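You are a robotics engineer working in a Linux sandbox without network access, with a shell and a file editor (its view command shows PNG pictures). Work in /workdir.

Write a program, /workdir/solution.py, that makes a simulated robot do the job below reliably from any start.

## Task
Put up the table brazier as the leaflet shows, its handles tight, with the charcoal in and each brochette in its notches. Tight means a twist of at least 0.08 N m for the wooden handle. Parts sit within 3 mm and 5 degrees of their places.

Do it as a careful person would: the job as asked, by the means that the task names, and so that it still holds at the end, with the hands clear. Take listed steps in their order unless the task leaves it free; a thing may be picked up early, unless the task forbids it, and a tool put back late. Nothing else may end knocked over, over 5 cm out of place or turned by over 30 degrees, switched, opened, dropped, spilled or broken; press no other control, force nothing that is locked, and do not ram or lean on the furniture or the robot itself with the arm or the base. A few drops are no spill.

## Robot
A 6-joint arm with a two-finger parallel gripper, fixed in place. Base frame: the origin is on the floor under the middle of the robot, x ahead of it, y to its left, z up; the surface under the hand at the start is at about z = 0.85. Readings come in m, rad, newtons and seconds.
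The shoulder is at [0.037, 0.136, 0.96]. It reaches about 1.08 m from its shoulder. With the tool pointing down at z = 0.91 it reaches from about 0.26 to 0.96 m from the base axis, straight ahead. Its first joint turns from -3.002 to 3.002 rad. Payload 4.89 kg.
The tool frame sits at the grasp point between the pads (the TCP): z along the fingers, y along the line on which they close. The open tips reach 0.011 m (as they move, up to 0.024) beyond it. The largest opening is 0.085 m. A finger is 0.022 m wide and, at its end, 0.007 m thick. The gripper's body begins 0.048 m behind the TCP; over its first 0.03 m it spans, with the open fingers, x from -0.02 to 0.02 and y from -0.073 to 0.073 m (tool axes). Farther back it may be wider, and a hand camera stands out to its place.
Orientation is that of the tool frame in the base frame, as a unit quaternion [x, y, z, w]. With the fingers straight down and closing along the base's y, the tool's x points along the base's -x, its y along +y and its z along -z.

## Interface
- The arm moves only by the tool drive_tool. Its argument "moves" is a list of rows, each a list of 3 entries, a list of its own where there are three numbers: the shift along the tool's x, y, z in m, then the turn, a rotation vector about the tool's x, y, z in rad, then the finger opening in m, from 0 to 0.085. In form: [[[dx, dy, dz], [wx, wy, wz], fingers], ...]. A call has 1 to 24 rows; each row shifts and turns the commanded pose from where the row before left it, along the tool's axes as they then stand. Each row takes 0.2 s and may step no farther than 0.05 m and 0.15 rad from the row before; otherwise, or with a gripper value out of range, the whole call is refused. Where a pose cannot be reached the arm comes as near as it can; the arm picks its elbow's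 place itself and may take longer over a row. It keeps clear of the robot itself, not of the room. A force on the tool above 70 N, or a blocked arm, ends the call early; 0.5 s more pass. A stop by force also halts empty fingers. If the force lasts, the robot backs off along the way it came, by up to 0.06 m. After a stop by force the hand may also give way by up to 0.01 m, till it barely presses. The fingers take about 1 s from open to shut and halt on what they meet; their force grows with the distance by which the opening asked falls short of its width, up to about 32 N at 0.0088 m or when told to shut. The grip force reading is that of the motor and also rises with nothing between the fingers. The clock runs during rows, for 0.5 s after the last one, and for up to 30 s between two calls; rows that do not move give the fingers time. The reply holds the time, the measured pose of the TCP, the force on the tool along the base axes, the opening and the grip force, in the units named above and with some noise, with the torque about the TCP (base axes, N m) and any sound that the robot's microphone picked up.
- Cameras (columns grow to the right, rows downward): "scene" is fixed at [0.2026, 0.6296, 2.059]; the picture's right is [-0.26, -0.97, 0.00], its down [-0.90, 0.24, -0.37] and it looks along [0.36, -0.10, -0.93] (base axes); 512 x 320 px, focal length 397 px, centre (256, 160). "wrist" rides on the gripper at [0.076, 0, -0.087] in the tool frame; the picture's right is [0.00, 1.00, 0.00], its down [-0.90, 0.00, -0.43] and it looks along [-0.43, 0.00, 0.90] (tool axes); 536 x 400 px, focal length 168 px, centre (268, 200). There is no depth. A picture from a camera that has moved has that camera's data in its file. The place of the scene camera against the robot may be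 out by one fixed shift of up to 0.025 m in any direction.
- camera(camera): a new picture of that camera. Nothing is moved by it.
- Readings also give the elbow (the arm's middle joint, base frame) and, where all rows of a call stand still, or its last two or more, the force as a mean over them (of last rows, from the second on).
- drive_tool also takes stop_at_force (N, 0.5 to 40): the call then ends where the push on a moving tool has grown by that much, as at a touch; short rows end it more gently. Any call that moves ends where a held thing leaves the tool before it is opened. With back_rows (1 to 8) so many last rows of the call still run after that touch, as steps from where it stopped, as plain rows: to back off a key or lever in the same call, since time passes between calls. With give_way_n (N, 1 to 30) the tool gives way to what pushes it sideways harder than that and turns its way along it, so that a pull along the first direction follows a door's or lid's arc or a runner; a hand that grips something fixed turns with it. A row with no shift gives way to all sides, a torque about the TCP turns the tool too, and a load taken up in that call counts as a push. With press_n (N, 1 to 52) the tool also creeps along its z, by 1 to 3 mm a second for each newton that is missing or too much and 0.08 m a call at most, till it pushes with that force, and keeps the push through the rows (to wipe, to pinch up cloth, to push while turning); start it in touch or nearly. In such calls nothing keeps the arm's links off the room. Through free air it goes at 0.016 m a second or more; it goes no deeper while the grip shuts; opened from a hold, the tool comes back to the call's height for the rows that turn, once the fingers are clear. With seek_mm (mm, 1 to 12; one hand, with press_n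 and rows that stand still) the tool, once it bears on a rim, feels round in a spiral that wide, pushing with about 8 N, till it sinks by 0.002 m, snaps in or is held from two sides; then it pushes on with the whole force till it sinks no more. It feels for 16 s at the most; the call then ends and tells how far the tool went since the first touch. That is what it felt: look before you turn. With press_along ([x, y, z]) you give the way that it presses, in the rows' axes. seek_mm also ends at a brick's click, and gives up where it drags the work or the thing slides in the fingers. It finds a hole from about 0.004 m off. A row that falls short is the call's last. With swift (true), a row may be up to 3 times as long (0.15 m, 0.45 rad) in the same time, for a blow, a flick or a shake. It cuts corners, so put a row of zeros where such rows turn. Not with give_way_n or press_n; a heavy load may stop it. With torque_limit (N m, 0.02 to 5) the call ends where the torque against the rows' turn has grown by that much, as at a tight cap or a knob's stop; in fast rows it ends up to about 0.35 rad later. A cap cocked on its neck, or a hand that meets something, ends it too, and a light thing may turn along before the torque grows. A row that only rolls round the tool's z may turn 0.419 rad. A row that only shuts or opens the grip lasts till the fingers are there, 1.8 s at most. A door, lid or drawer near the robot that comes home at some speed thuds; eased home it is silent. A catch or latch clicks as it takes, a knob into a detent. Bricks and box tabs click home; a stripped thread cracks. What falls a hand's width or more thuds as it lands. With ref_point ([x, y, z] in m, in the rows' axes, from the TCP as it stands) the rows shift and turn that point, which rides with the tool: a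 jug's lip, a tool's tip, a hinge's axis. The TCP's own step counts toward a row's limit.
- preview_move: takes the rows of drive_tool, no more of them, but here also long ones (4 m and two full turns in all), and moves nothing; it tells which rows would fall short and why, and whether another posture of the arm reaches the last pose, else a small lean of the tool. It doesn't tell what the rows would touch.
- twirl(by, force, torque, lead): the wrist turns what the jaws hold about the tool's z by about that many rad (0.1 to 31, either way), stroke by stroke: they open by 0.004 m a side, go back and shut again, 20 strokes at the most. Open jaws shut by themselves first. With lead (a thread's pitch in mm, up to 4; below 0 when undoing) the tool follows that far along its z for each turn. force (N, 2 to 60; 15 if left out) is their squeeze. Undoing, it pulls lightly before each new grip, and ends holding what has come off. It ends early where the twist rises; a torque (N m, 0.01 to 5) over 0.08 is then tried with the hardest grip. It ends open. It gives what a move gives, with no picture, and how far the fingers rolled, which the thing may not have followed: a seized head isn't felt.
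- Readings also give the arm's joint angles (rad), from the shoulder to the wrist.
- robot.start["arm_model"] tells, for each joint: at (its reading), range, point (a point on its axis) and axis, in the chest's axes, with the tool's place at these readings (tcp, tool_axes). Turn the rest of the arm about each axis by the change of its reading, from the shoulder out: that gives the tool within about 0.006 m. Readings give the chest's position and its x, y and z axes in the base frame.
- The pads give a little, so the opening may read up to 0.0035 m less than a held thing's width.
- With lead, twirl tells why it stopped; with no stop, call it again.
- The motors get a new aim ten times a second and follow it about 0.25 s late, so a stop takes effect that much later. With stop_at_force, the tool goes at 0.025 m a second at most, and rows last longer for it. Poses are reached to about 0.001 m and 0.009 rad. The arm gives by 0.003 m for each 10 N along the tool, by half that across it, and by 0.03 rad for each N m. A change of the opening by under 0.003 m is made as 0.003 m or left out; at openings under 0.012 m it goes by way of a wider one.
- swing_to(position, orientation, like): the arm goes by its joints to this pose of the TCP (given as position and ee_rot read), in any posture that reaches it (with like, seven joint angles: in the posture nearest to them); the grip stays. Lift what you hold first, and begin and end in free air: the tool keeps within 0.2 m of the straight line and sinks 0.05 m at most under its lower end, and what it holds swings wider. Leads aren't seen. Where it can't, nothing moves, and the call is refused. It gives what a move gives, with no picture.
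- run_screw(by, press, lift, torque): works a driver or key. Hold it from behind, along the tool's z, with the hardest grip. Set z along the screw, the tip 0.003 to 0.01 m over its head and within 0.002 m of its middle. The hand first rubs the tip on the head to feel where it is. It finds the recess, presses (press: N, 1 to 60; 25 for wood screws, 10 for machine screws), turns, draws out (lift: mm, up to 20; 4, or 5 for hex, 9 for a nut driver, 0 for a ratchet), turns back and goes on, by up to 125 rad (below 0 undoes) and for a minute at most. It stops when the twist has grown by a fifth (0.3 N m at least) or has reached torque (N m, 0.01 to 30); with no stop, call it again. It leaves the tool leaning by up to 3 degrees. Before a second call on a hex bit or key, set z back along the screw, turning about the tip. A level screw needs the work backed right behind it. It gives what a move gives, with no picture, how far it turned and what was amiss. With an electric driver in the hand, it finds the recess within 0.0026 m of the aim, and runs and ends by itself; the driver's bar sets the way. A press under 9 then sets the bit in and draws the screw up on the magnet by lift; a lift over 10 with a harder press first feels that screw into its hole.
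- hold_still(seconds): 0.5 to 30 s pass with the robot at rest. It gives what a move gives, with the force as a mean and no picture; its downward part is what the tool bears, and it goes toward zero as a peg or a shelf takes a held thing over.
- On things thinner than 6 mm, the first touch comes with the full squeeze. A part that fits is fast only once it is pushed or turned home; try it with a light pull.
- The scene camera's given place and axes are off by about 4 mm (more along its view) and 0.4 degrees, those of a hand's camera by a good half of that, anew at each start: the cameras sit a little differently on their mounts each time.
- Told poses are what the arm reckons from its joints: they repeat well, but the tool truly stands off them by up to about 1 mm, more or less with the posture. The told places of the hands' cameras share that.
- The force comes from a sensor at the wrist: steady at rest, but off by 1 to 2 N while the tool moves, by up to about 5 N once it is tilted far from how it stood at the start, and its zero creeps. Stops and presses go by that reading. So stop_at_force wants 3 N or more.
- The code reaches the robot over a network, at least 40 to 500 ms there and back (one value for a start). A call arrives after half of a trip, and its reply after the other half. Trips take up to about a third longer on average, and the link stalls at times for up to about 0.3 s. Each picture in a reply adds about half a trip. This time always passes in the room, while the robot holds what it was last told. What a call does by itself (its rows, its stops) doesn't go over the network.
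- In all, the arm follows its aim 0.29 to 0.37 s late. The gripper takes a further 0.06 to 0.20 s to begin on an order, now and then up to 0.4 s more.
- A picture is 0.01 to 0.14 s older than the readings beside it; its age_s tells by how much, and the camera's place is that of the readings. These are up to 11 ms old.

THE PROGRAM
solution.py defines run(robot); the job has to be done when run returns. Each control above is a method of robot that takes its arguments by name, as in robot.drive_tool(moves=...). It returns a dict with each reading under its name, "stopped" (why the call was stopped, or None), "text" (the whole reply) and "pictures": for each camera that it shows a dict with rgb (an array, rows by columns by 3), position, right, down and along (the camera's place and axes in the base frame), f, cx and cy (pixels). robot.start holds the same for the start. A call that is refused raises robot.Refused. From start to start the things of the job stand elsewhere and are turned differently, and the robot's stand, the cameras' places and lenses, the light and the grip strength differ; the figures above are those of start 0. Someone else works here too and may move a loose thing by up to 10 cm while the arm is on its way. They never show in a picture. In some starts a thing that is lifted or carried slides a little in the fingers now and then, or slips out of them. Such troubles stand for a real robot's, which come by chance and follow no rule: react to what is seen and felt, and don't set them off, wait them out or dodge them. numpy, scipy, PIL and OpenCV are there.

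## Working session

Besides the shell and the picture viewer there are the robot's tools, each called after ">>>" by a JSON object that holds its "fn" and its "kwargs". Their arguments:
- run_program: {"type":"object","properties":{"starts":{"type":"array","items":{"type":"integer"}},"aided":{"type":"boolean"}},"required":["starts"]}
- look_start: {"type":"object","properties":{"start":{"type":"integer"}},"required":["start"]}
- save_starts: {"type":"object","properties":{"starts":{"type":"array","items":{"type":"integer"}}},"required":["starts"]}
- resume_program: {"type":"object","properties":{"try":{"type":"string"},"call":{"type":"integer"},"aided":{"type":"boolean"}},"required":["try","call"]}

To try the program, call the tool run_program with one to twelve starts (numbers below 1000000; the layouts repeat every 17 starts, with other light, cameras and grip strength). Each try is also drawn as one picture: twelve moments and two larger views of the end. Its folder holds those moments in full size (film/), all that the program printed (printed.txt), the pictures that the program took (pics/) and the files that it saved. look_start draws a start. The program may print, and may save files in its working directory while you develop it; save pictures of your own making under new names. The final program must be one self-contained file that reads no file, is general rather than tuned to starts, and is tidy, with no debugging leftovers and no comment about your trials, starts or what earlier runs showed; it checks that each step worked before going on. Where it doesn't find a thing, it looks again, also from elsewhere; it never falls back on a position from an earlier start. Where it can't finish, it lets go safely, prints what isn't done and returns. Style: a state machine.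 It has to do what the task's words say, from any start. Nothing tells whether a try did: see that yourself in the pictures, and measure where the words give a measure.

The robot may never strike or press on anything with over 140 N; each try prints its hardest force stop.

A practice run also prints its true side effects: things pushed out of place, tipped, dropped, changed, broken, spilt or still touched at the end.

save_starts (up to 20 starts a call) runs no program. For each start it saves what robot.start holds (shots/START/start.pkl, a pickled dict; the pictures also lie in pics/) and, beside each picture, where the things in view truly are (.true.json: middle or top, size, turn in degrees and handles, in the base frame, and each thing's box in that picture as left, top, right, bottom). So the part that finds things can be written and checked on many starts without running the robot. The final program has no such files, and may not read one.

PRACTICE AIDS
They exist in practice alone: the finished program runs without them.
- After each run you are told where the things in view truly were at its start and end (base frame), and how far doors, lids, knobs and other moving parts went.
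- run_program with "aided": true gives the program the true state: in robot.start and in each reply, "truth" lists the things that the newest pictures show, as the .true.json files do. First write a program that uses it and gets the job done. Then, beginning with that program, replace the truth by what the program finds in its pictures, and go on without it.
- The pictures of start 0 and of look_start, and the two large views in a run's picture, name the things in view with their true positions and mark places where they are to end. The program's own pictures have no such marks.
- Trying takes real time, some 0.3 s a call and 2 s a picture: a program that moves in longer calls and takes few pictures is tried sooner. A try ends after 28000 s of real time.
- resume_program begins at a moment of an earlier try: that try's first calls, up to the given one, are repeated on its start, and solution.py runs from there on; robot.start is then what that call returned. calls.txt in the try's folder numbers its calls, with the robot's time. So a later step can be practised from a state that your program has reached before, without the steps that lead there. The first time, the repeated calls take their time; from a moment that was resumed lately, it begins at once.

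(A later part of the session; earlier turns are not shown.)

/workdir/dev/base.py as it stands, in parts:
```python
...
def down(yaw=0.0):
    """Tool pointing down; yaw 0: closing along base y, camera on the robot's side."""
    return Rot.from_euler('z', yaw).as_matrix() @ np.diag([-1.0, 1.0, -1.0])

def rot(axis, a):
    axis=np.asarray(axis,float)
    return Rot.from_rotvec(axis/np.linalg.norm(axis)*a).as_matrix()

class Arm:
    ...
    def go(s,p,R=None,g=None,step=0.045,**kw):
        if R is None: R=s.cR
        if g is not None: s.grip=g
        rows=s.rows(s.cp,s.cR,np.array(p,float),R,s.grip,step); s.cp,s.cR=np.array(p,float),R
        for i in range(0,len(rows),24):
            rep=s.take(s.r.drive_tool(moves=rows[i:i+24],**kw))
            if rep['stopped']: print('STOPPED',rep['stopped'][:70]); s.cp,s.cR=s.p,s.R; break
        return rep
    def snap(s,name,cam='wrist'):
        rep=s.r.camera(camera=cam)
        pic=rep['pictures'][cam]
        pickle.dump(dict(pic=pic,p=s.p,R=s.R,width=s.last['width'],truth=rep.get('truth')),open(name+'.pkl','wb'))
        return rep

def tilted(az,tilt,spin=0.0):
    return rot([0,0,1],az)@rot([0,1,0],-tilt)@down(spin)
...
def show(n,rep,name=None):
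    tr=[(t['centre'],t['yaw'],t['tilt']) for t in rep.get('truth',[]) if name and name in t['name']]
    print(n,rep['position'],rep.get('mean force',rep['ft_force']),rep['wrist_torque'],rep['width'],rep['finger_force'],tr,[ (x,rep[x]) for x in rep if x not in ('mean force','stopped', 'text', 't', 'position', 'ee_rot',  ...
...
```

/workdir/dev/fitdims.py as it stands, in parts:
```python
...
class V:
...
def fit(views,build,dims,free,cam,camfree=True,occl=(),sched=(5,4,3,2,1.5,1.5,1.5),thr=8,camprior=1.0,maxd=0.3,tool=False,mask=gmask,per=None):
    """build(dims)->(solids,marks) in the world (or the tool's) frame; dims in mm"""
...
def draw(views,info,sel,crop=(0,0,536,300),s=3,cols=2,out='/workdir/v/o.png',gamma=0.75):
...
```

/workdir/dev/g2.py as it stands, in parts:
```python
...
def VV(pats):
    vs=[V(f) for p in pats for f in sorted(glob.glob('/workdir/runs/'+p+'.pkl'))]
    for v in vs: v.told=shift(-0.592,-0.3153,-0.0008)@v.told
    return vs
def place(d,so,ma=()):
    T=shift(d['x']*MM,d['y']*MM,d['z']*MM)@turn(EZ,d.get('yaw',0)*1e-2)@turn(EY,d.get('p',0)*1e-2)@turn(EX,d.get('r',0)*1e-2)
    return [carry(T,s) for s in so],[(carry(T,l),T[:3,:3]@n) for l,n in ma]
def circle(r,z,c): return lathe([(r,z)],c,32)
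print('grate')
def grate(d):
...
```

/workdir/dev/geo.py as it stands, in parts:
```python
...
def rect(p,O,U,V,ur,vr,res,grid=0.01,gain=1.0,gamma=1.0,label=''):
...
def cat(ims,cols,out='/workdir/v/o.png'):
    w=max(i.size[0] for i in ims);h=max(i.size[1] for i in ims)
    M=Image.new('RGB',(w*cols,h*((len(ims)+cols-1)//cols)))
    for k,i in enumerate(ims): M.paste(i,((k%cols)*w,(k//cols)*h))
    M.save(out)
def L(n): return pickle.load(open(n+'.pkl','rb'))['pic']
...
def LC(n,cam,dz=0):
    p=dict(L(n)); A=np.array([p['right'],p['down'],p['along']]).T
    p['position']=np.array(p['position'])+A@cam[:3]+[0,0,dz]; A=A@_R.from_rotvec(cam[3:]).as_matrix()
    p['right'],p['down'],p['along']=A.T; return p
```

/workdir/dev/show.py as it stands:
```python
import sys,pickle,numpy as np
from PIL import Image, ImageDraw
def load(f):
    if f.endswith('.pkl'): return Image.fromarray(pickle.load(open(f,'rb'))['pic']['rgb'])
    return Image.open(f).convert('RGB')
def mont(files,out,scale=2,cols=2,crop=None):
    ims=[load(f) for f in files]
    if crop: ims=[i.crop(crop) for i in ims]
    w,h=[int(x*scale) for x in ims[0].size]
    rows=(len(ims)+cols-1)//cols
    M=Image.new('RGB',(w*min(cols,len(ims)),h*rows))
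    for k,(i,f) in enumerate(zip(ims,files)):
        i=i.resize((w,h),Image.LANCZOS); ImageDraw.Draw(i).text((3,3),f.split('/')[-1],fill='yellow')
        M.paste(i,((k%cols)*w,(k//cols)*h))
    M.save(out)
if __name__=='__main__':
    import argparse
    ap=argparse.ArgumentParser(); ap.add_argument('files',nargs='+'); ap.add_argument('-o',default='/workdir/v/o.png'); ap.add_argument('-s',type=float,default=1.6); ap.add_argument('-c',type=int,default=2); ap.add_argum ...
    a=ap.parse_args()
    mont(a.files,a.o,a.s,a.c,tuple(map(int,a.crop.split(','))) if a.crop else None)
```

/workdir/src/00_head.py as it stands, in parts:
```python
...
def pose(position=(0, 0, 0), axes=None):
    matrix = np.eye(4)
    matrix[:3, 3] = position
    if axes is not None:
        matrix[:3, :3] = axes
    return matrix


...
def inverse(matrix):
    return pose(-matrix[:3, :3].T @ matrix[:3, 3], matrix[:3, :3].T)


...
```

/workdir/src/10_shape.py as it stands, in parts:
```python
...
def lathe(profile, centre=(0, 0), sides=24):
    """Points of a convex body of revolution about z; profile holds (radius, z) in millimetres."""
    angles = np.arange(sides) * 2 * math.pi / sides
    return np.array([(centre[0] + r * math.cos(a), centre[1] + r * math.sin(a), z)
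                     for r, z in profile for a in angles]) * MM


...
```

View /workdir/v/o.png

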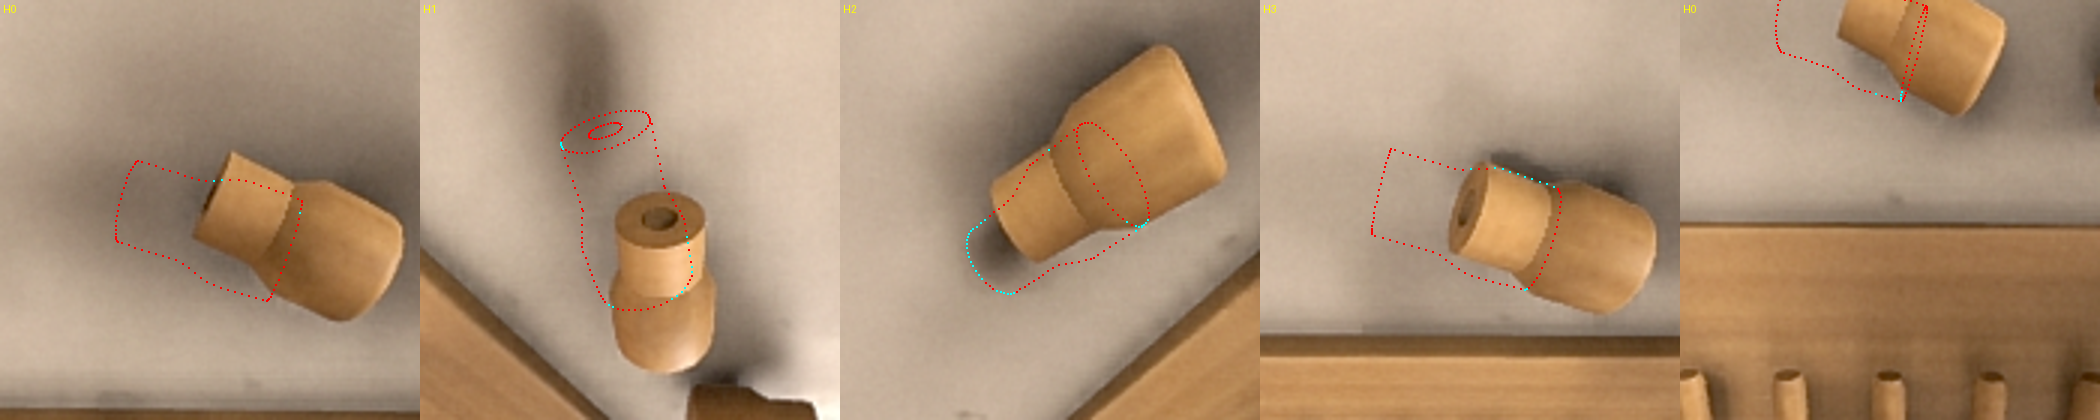

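```bash
cd /workdir && python3 - <<'E'
s=open('dev/g2.py').read()
head=s[:s.index("print('grate')")]
open('dev/g3.py','w').write(head+'''
def handle(d): return place(d,[lathe([(d['rn'],-22),(d['rn2'],d['z1'])]),lathe([(d['rn2'],d['z1']),(d['rh'],d['z2']),(d['rh2'],d['z3']),(d['rt'],d['z4'])])],[(circle(d['rb'],-22,(0,0)),-EZ)])
vs=VV(['005*/H*','004*/H0'])
d=dict(x=-177,y=-322,z=864,yaw=113,p=157,rn=10,rn2=10,z1=-6,rh=14,rh2=14,z2=3,z3=19,rt=12,z4=22,rb=3.5)
d,_,i1=fit(vs,handle,d,['x','y','z','yaw','p'],cam,False,sched=(10,8,6,5,4,3,2),maxd=0.25)
d,_,i1=fit(vs,handle,d,list(d),cam,False,sched=(3,3,2,2,1.5,1.5,1.5),maxd=0.25)
draw(vs,i1,['H0','H1','H2','H3'],crop=(200,80,340,220),s=3,cols=5,out='/workdir/v/o1.png')
MOUNT=np.mean([inverse(v.tool)@v.told for v in [V(f) for f in glob.glob('/workdir/runs/005*/W*.pkl')]],0); print(MOUNT.round(4))
MOUNT=pose([0.076,0,-0.088],np.array([[0,-.9022,-.4313],[1,0,0],[0,-.4313,.9022]]))
def fing(d): return [box((d['x0'],d['x1']),(d['y']+d['w'],d['y']+d['w']+d['t']),(d['z']-37.5,d['z'])),box((d['x0'],d['x1']),(d['y']-d['w']-d['t'],d['y']-d['w']),(d['z']-37.5,d['z']))],[]
vs=[];ii=[]
for n,z in (('85',11),('70',16),('55',20),('40',22),('30',23),('20',24),('00',24)):
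    v=V('/workdir/runs/005_start14/W%s.pkl'%n); print(v.width)
    d=dict(x0=-11,x1=11,y=0,w=v.width*500+.01,t=7,z=z)
    d,_,i=fit([v],fing,d,['y','w','t','z'],cam,False,sched=(4,3,2,2,1.5,1.5),tool=True,mask=lambda uv: uv[:,1]<(262 if n=='85' else 245),thr=4)
    vs.append(v); ii+=i
draw(vs,ii,['W85','W40'],crop=(168,200,368,300),s=5.2,cols=2,out='/workdir/v/o2.png')
a,b=Image.open('/workdir/v/o1.png'),Image.open('/workdir/v/o2.png'); M=Image.new('RGB',(2100,940)); M.paste(a,(0,0)); M.paste(b,(0,420)); M.save('/workdir/v/o.png')
''')
E
python3 dev/g3.py
```

```text
rms 0.731 n 750 cam [-1.13  0.61 -0.76 -3.83 -4.02 -2.67]
{'x': -178.66, 'y': -321.04, 'z': 866.99, 'yaw': 114.38, 'p': 154.81}
rms 0.241 n 726 cam [-1.13  0.61 -0.76 -3.83 -4.02 -2.67]
{'x': -178.71, 'y': -322.19, 'z': 865.4, 'yaw': 113.49, 'p': 160.13, 'rn': 11.03, 'rn2': 11.11, 'z1': -6.13, 'rh': 15.01, 'rh2': 14.95, 'z2': 2.18, 'z3': 21.21, 'rt': 12.58, 'z4': 23.78, 'rb': 4.52}
[[ 2.000e-03 -9.019e-01 -4.320e-01  7.570e-02]
 [ 1.000e+00  2.400e-03 -4.000e-04  6.000e-04]
 [ 1.400e-03 -4.320e-01  9.019e-01 -8.810e-02]
 [ 0.000e+00  0.000e+00  0.000e+00  1.000e+00]]
0.0851
rms 0.257 n 123 cam [-1.13  0.61 -0.76 -3.83 -4.02 -2.67]
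{'y': -0.11, 'w': 43.01, 't': 6.56, 'z': 10.61}
0.0704
rms 0.278 n 96 cam [-1.13  0.61 -0.76 -3.83 -4.02 -2.67]
{'y': -0.11, 'w': 35.48, 't': 6.51, 'z': 15.92}
0.0553
rms 0.211 n 106 cam [-1.13  0.61 -0.76 -3.83 -4.02 -2.67]
{'y': -0.11, 'w': 27.79, 't': 6.67, 'z': 19.08}
0.0403
rms 0.275 n 106 cam [-1.13  0.61 -0.76 -3.83 -4.02 -2.67]
{'y': -0.12, 'w': 20.13, 't': 6.79, 'z': 18.9}
0.0304
rms 0.22 n 106 cam [-1.13  0.61 -0.76 -3.83 -4.02 -2.67]
{'y': -0.1, 'w': 15.14, 't': 6.77, 'z': 19.52}
0.0203
rms 0.209 n 108 cam [-1.13  0.61 -0.76 -3.83 -4.02 -2.67]
{'y': -0.11, 'w': 10.13, 't': 6.75, 'z': 20.1}
0.0
rms 0.101 n 40 cam [-1.13  0.61 -0.76 -3.83 -4.02 -2.67]
{'y': -0.1, 'w': -0.63, 't': 6.36, 'z': 19.58}
```

View /workdir/v/o.png

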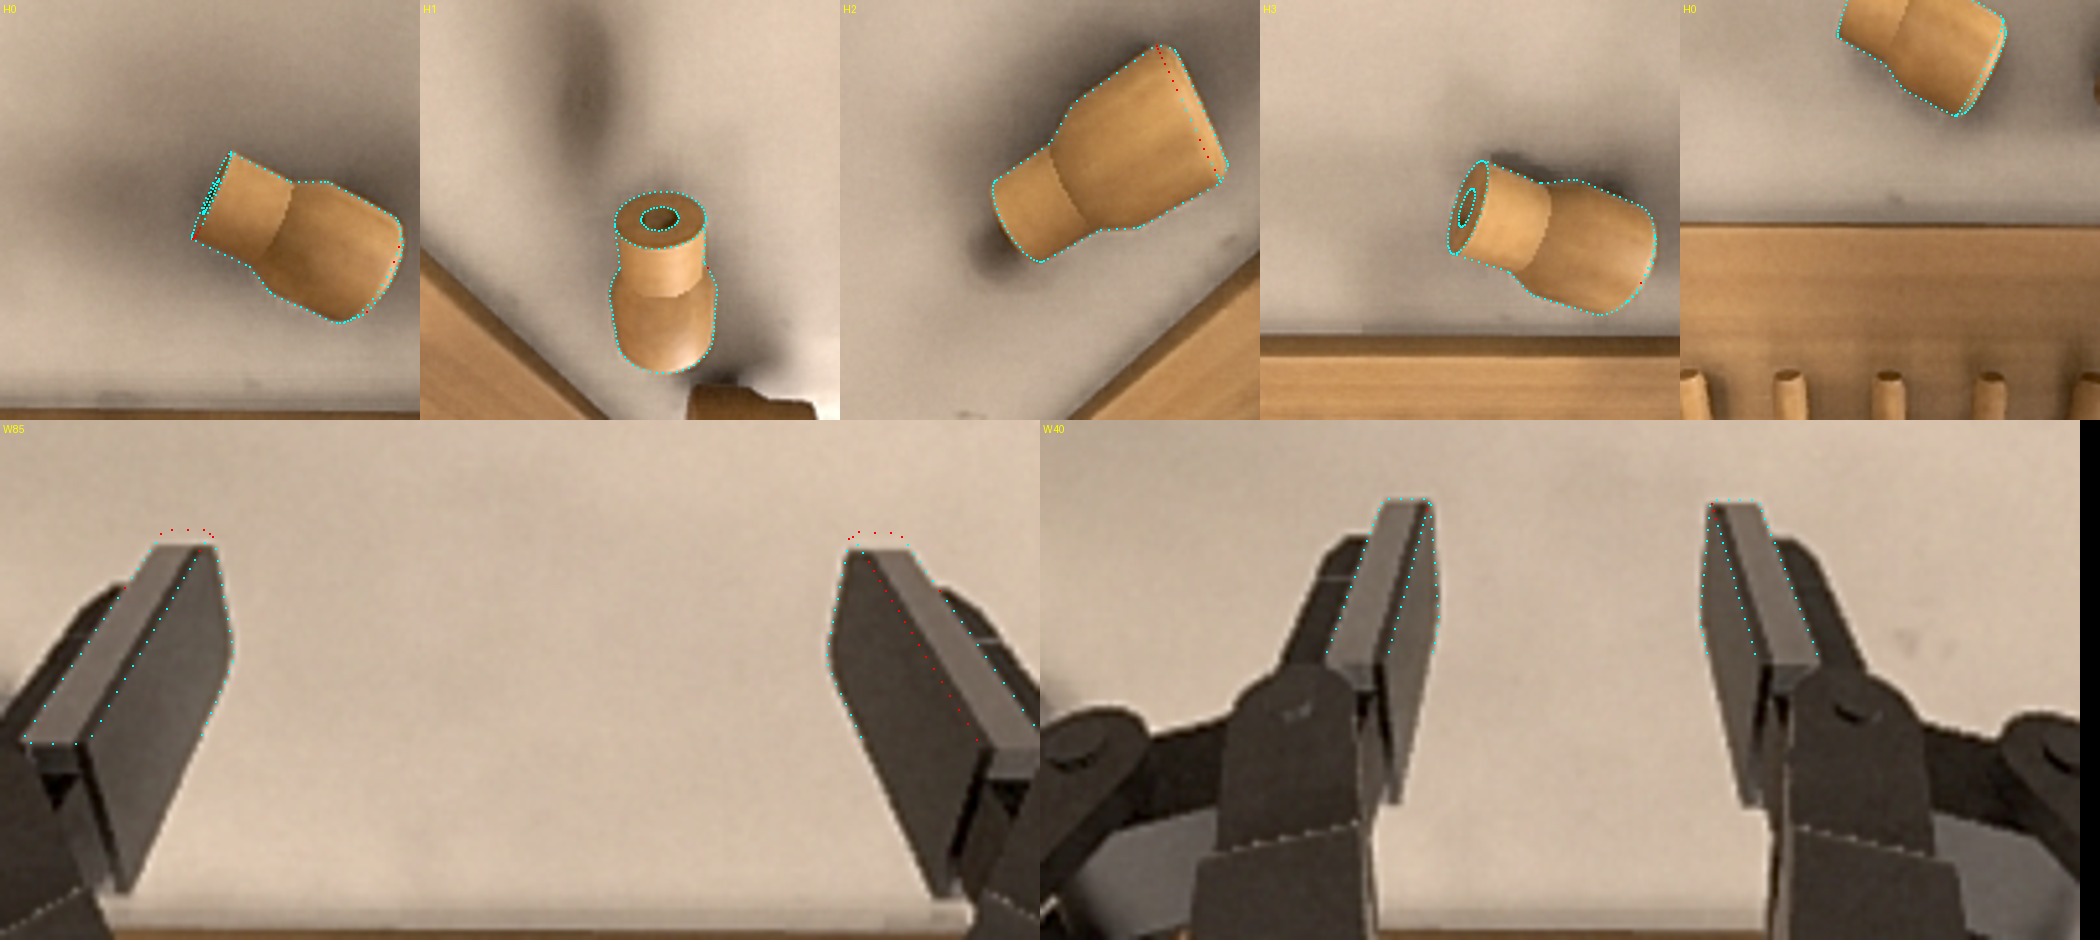

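```bash
cd /workdir
cat > dev/e6.py <<'E'
def run(robot):
    a=Arm(robot)
    sc=robot.start['pictures']['scene']
    F=np.array([0.592,0.315,0])
    for i,(x,y,z,az,t) in enumerate([(0.0,0.3,1.05,0,40),(0.0,0.1,1.05,0,40),(0.0,-0.15,1.05,0,40),(0.0,-0.45,1.05,0,30),(0.12,0.26,1.0,0,0),(0.05,0.35,0.95,0,30),(0.0,0.2,1.2,0,50)]):
        a.go(a.cp*[1,1,0]+[0,0,1.05]); a.go(F+[x,y,max(z,1.05)],tilted(d(az),d(t))); a.go(F+[x,y,z]); a.snap(f'K{i}')
    a.go([0.4,0.45,1.3],down(0),0.03)
    R=np.array([[0,0,1.],[0,1,0],[-1,0,0]]); R=rot([0,0,1],d(60))@R
    a.go([0.40,0.70,1.5],R); a.snap('S0','scene')
    a.go([0.40,0.70,1.5],R@rot([0,0,1],d(90))); a.snap('S1','scene')
E
cat dev/base.py dev/kin.py dev/e6.py > solution.py
```

```text
(no output)
```

>>> {"fn": "run_program", "kwargs": {"starts": [14,6]}}

```text
start 14: the program ran to its end; ended at 52 s after 33 calls; force stops 0; side effects: none; picture: runs/008_start14/film.png
truly, at the start (base frame, m): brazier frame middle [0.592, 0.315, 0.898], turned -90.0 degrees; ash pan middle [0.592, 0.73, 0.87], turned 0.0 degrees; fire grate middle [0.592, 0.615, 0.873], turned 0.0 degrees; charcoal briquette middle [0.492, 0.465, 0.872], turned -90.0 degrees; charcoal briquette middle [0.399, 0.422, 0.86], turned -154.0 degrees; charcoal briquette middle [0.44, 0.324, 0.86], turned -163.0 degrees; charcoal briquette middle [0.397, 0.267, 0.86], turned 138.0 degrees; charcoal briquette middle [0.507, 0.299, 0.872], turned -100.0 degrees; charcoal briquette middle [0.489, 0.206, 0.872], turned -163.0 degrees; end plate middle [0.524, 0.522, 0.892], turned 0.0 degrees; notched side middle [0.693, 0.435, 0.892], turned -90.0 degrees; end plate middle [0.524, 0.106, 0.892], turned 0.0 degrees; notched side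 middle [0.693, 0.195, 0.892], turned -90.0 degrees; kefta brochette middle [0.615, 0.063, 0.878], turned -90.0 degrees; chicken brochette middle [0.616, -0.015, 0.878], turned -90.0 degrees; pepper brochette middle [0.616, -0.093, 0.878], turned -90.0 degrees
truly, at the end (base frame, m): brazier frame middle [0.592, 0.315, 0.898], turned -90.0 degrees; ash pan middle [0.592, 0.73, 0.87], turned 0.0 degrees; fire grate middle [0.592, 0.615, 0.873], turned 0.0 degrees; charcoal briquette middle [0.399, 0.422, 0.86], turned -154.0 degrees; notched side middle [0.693, 0.435, 0.892], turned -90.0 degrees; notched side middle [0.693, 0.195, 0.892], turned -90.0 degrees; chicken brochette middle [0.616, -0.015, 0.878], turned -90.0 degrees; pepper brochette middle [0.616, -0.093, 0.878], turned -90.0 degrees; pepper brochette middle [0.616, -0.132, 0.878], turned -90.0 degrees; chicken brochette middle [0.616, -0.054, 0.878], turned -90.0 degrees; kefta brochette middle [0.615, 0.024, 0.878], turned -90.0 degrees; lantern column middle [0.685, 0.645, 1.829], turned -90.0 degrees

start 6: the program ran to its end; ended at 41 s after 33 calls; force stops 0; side effects: none; picture: runs/008_start6/film.png
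truly, at the start (base frame, m): brazier frame middle [0.592, 0.315, 0.898], turned -90.0 degrees; ash pan middle [0.58, 0.783, 0.87], turned 115.0 degrees; fire grate middle [0.525, 0.598, 0.873], turned 171.0 degrees; charcoal briquette middle [0.739, 0.583, 0.864], turned 84.0 degrees; charcoal briquette middle [0.413, 0.42, 0.86], turned 172.0 degrees; charcoal briquette middle [0.488, 0.255, 0.872], turned 18.0 degrees; charcoal briquette middle [0.41, 0.168, 0.86], turned -147.0 degrees; charcoal briquette middle [0.409, 0.343, 0.86], turned -105.0 degrees; charcoal briquette middle [0.436, 0.24, 0.86], turned 102.0 degrees; end plate middle [0.524, 0.522, 0.892], turned 0.0 degrees; notched side middle [0.693, 0.435, 0.892], turned -90.0 degrees; end plate middle [0.524, 0.106, 0.892], turned 0.0 degrees; notched side middle [0.693, 0.195, 0.892], turned -90.0 degrees; kefta brochette middle [0.615, 0.063, 0.878], turned -90.0 degrees; chicken brochette middle [0.616, -0.015, 0.878], turned -90.0 degrees; pepper brochette middle [0.616, -0.093, 0.878], turned -90.0 degrees
truly, at the end (base frame, m): brazier frame middle [0.592, 0.315, 0.898], turned -90.0 degrees; ash pan middle [0.58, 0.783, 0.87], turned 115.0 degrees; fire grate middle [0.525, 0.598, 0.873], turned 171.0 degrees; charcoal briquette middle [0.413, 0.42, 0.86], turned 172.0 degrees; charcoal briquette middle [0.488, 0.255, 0.872], turned 18.0 degrees; charcoal briquette middle [0.41, 0.168, 0.86], turned -147.0 degrees; charcoal briquette middle [0.409, 0.343, 0.86], turned -105.0 degrees; charcoal briquette middle [0.436, 0.24, 0.86], turned 102.0 degrees; end plate middle [0.524, 0.522, 0.892], turned 0.0 degrees; notched side middle [0.693, 0.435, 0.892], turned -90.0 degrees; end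 plate middle [0.524, 0.106, 0.892], turned 0.0 degrees; notched side middle [0.693, 0.195, 0.892], turned -90.0 degrees; kefta brochette middle [0.615, 0.063, 0.878], turned -90.0 degrees; chicken brochette middle [0.616, -0.015, 0.878], turned -90.0 degrees; pepper brochette middle [0.616, -0.093, 0.878], turned -90.0 degrees; pepper brochette middle [0.616, -0.132, 0.878], turned -90.0 degrees
```

```bash
cd /workdir; ls -l --time-style=full-iso runs/008*/K*.pkl runs/009*/K*.pkl | awk '{print $7,$9}' | head -20; cd runs/008*; python3 - <<'E'
import sys; sys.path.insert(0,'/workdir/dev')
from geo import *
_,cam=pickle.load(open('/workdir/dev/g1.pkl','rb'))
F=np.array([0.592,0.3153,0]); C=lambda n: LC(n,cam,-0.0008)
ims=[]
for n,U in (('S0',1),('S1',0)):
    d=pickle.load(open(n+'.pkl','rb')); R=d['R']
    ims.append(rect(d['pic'],d['p'],R[:,2],R[:,U],(-0.33,0.04),(-0.13,0.13),0.0006,0.02,1.1,0.6,n))
ims.append(rect(C('K0'),F+[0,0,0.85],[0,-1,0],[-1,0,0],(-0.8,0),(-0.45,0.05),0.0013,0.05,1,1,'K0 z850'))
ims.append(rect(C('K3'),F+[0,0,0.885],[0,-1,0],[-1,0,0],(0,0.8),(-0.45,0.1),0.0013,0.05,1,1,'K3 z885'))
for n in ('K0','K1','K4','K6','K2'):
    I=Image.fromarray(L(n)['rgb'][:330]); dd=ImageDraw.Draw(I); dd.text((3,3),n,fill='yellow')
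    for u in range(0,536,50): dd.text((u,320),'|%d'%u,fill='cyan')
    for u in range(0,330,50): dd.text((0,u),'-%d'%u,fill='cyan')
    ims.append(I)
cat(ims,3)
E
```

```text
04:16:50.683823472 runs/008_start14/K0.pkl
04:16:53.632616378 runs/008_start14/K1.pkl
04:16:56.653507080 runs/008_start14/K2.pkl
04:16:59.798798937 runs/008_start14/K3.pkl
04:17:03.798729710 runs/008_start14/K4.pkl
04:17:06.882276760 runs/008_start14/K5.pkl
04:17:09.998611193 runs/008_start14/K6.pkl
04:16:48.777068210 runs/008_start6/K0.pkl
04:16:51.630976374 runs/008_start6/K1.pkl
04:16:54.418039625 runs/008_start6/K2.pkl
04:16:57.202730114 runs/008_start6/K3.pkl
04:17:01.004778462 runs/008_start6/K4.pkl
04:17:03.648086754 runs/008_start6/K5.pkl
04:17:06.116140061 runs/008_start6/K6.pklls: cannot access 'runs/009*/K*.pkl': No such file or directory
bash: cd: too many arguments
Traceback (most recent call last):
  File "<stdin>", line 7, in <module>
FileNotFoundError: [Errno 2] No such file or directory: 'S0.pkl'
```

View /workdir/v/o.png

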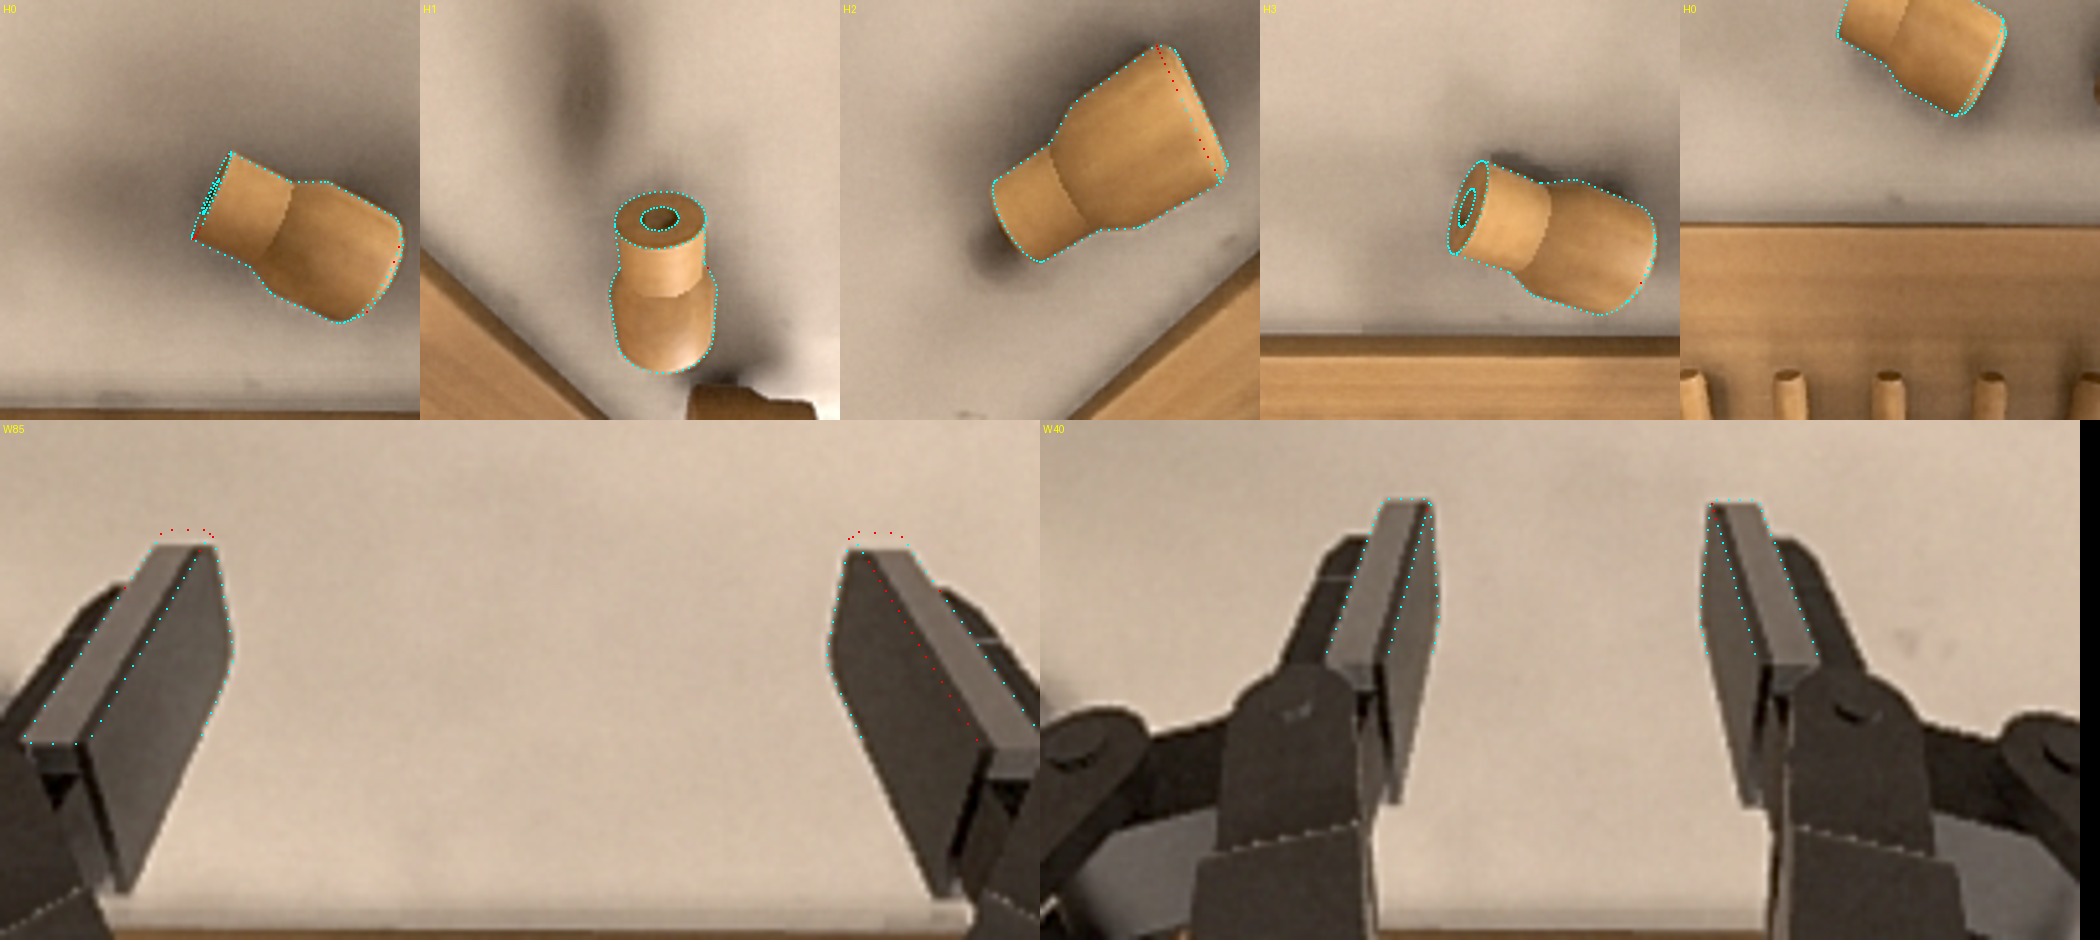

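```bash
cd /workdir; ls; ls src dev runs; cat src/00_head.py src/10_shape.py
```

```text
dev
pics
runs
shots
solution.py
src
start0
v
dev:
base.py
e1.py
e2.py
e3.py
e4.py
e5.py
e6.py
fitdims.py
g1.pkl
g1.py
g2.py
g3.py
geo.py
kin.py
show.py
t1.py

runs:
002_start1
003_start0
004_start14
005_start14
006_start14
007_start14
008_start14
008_start6

src:
00_head.py
10_shape.py
"""Puts up the table brazier: pan, grate, charcoal, end plates, sides, handles, brochettes.

Every part has a small solid model. Its edges are fitted to pictures of the hand camera,
on the table before it is taken, in the fingers before it is set down, and in its place
afterwards. All lengths are in metres unless a name or a comment says millimetres.
"""
import itertools
import math

import cv2
import numpy as np
from scipy.spatial import ConvexHull
from scipy.spatial.transform import Rotation

MM = 0.001
DEG = math.pi / 180
EX, EY, EZ = np.eye(3)


# ---------------------------------------------------------------- poses (4 x 4 matrices)

def unit(v):
    return np.asarray(v, float) / max(np.linalg.norm(v), 1e-12)


def pose(position=(0, 0, 0), axes=None):
    matrix = np.eye(4)
    matrix[:3, 3] = position
    if axes is not None:
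        matrix[:3, :3] = axes
    return matrix


def shift(x=0.0, y=0.0, z=0.0):
    return pose((x, y, z))


def turn(axis, angle):
    return pose(axes=Rotation.from_rotvec(unit(axis) * angle).as_matrix())


def nudge(twist):
    """The pose made of a shift and a rotation vector."""
    return pose(twist[:3], Rotation.from_rotvec(twist[3:]).as_matrix())


def inverse(matrix):
    return pose(-matrix[:3, :3].T @ matrix[:3, 3], matrix[:3, :3].T)


def carry(matrix, points):
    return np.asarray(points) @ matrix[:3, :3].T + matrix[:3, 3]


def between(first, second):
    """Shift and rotation vector that lead from one pose to another, in the first one's axes."""
    step = inverse(first) @ second
    return np.r_[step[:3, 3], Rotation.from_matrix(step[:3, :3]).as_rotvec()]


def heading(vector):
    return math.atan2(vector[1], vector[0])


def angle_between(first, second):
    return math.acos(np.clip(unit(first) @ unit(second), -1, 1))


def wrap(angle, period=2 * math.pi):
    return (angle + period / 2) % period - period / 2


def raised(matrix, height):
    return shift(z=height) @ matrix


def upright_hand(yaw=0.0):
    """Fingers straight down; at yaw 0 they close along y and the camera is on the robot's side."""
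    return turn(EZ, yaw) @ pose(axes=np.diag([-1.0, 1.0, -1.0]))


# ---------------------------------------------------------------- solid models

def box(xs, ys, zs):
    """Corner points of a box given by its ranges in millimetres."""
    return np.array(list(itertools.product(xs, ys, zs)), float) * MM


def lathe(profile, centre=(0, 0), sides=24):
    """Points of a convex body of revolution about z; profile holds (radius, z) in millimetres."""
    angles = np.arange(sides) * 2 * math.pi / sides
    return np.array([(centre[0] + r * math.cos(a), centre[1] + r * math.sin(a), z)
                     for r, z in profile for a in angles]) * MM


def mirrored(solids, signs=((1, 1), (1, -1), (-1, 1), (-1, -1))):
    return [points * (sx, sy, 1) for sx, sy in signs for points in solids]


class Shape:
    """A rigid thing made of convex solids, with sample points along its edges."""

    def __init__(self, solids, marks=(), spacing=2.0 * MM):
        self.solids = list(solids)
        self.corners = np.vstack(self.solids + [line for line, _ in marks])
        self.planes = []
        edges = []
        first = 0
        for points in self.solids:
            hull = ConvexHull(points)
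            self.planes.append(np.unique(hull.equations.round(7), axis=0))
            for face, neighbours in enumerate(hull.neighbors):
                for k, other in enumerate(neighbours):
                    one, two = hull.equations[face, :3], hull.equations[other, :3]
                    if other > face and one @ two < 0.9999:
                        a, b = np.delete(hull.simplices[face], k) + first
                        edges.append((a, b, one, two, one @ two < 0.85))
            first += len(points)
        for line, normal in marks:
            normal = np.asarray(normal, float)
            edges += [(first + i, first + (i + 1) % len(line), normal, normal, True)
                      for i in range(len(line))]
            first += len(line)
        rows = []
        for a, b, one, two, sharp in edges:
            count = round(np.linalg.norm(self.corners[a] - self.corners[b]) / spacing + 0.2)
            rows += [(a, b, (i + 0.5) / count, *one, *two, sharp) for i in range(count)]
        rows = np.array(rows)
        start, end = self.corners[rows[:, 0].astype(int)], self.corners[rows[:, 1].astype(int)]
        points = start + rows[:, 2:3] * (end - start)
        one, two = rows[:, 3:6], rows[:, 6:9]
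        outward = (one + two) / np.linalg.norm(one + two, axis=1, keepdims=True)
        buried = np.zeros(len(points), bool)
        for side in (one, two):
            buried |= self.contains(points + 0.15 * MM * side - 0.05 * MM * outward)
        keep = ~buried
        self.rows = rows[keep]
        self.points, self.one, self.two = points[keep], one[keep], two[keep]
        self.sharp = rows[keep, 9] > 0
        self.along = ((end - start) / np.linalg.norm(end - start, axis=1, keepdims=True))[keep]
        self.bounds = [(s.mean(0), np.linalg.norm(s - s.mean(0), axis=1).max()) for s in self.solids]

    def depth(self, points):
        """How deep the points lie in the thing; below zero, about how far they are from it."""
        return np.max([-(points @ p[:, :3].T + p[:, 3]).max(1) for p in self.planes], axis=0)

    def contains(self, points):
        return self.depth(points) > 0

    def hides(self, eye, points, margin=-0.05 * MM):
        """Which of the points the thing, grown by the margin, hides from the eye."""
        rays = points - eye
        lengths = np.linalg.norm(rays, axis=1)
        hidden = np.zeros(len(points), bool)
        for planes, (middle, radius) in zip(self.planes, self.bounds):
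            offset = middle - eye
            reach = radius + 2 * max(margin, 0)
            near = np.flatnonzero((offset @ offset - (rays @ offset / lengths) ** 2 < reach ** 2) & ~hidden)
            if not len(near):
                continue
            slope = rays[near] @ planes[:, :3].T
            slope[np.abs(slope) < 1e-12] = 1e-12
            at = (margin - planes[:, :3] @ eye - planes[:, 3]) / slope
            enter = np.where(slope < 0, at, 0).max(1)
            leave = np.where(slope > 0, at, 1).min(1)
            hidden[near] = np.maximum(enter, 0) < np.minimum(leave, 1)
        return hidden

    def shown(self, eye):
        """Indices of the edge points that show from the eye, and which of them are outline."""
        to_eye = eye - self.points
        first, second = (self.one * to_eye).sum(1) > 0, (self.two * to_eye).sum(1) > 0
        outline = first != second
        index = np.flatnonzero(outline | (first & second & self.sharp))
        index = index[~self.hides(eye, self.points[index])]
        return index, outline[index]
```

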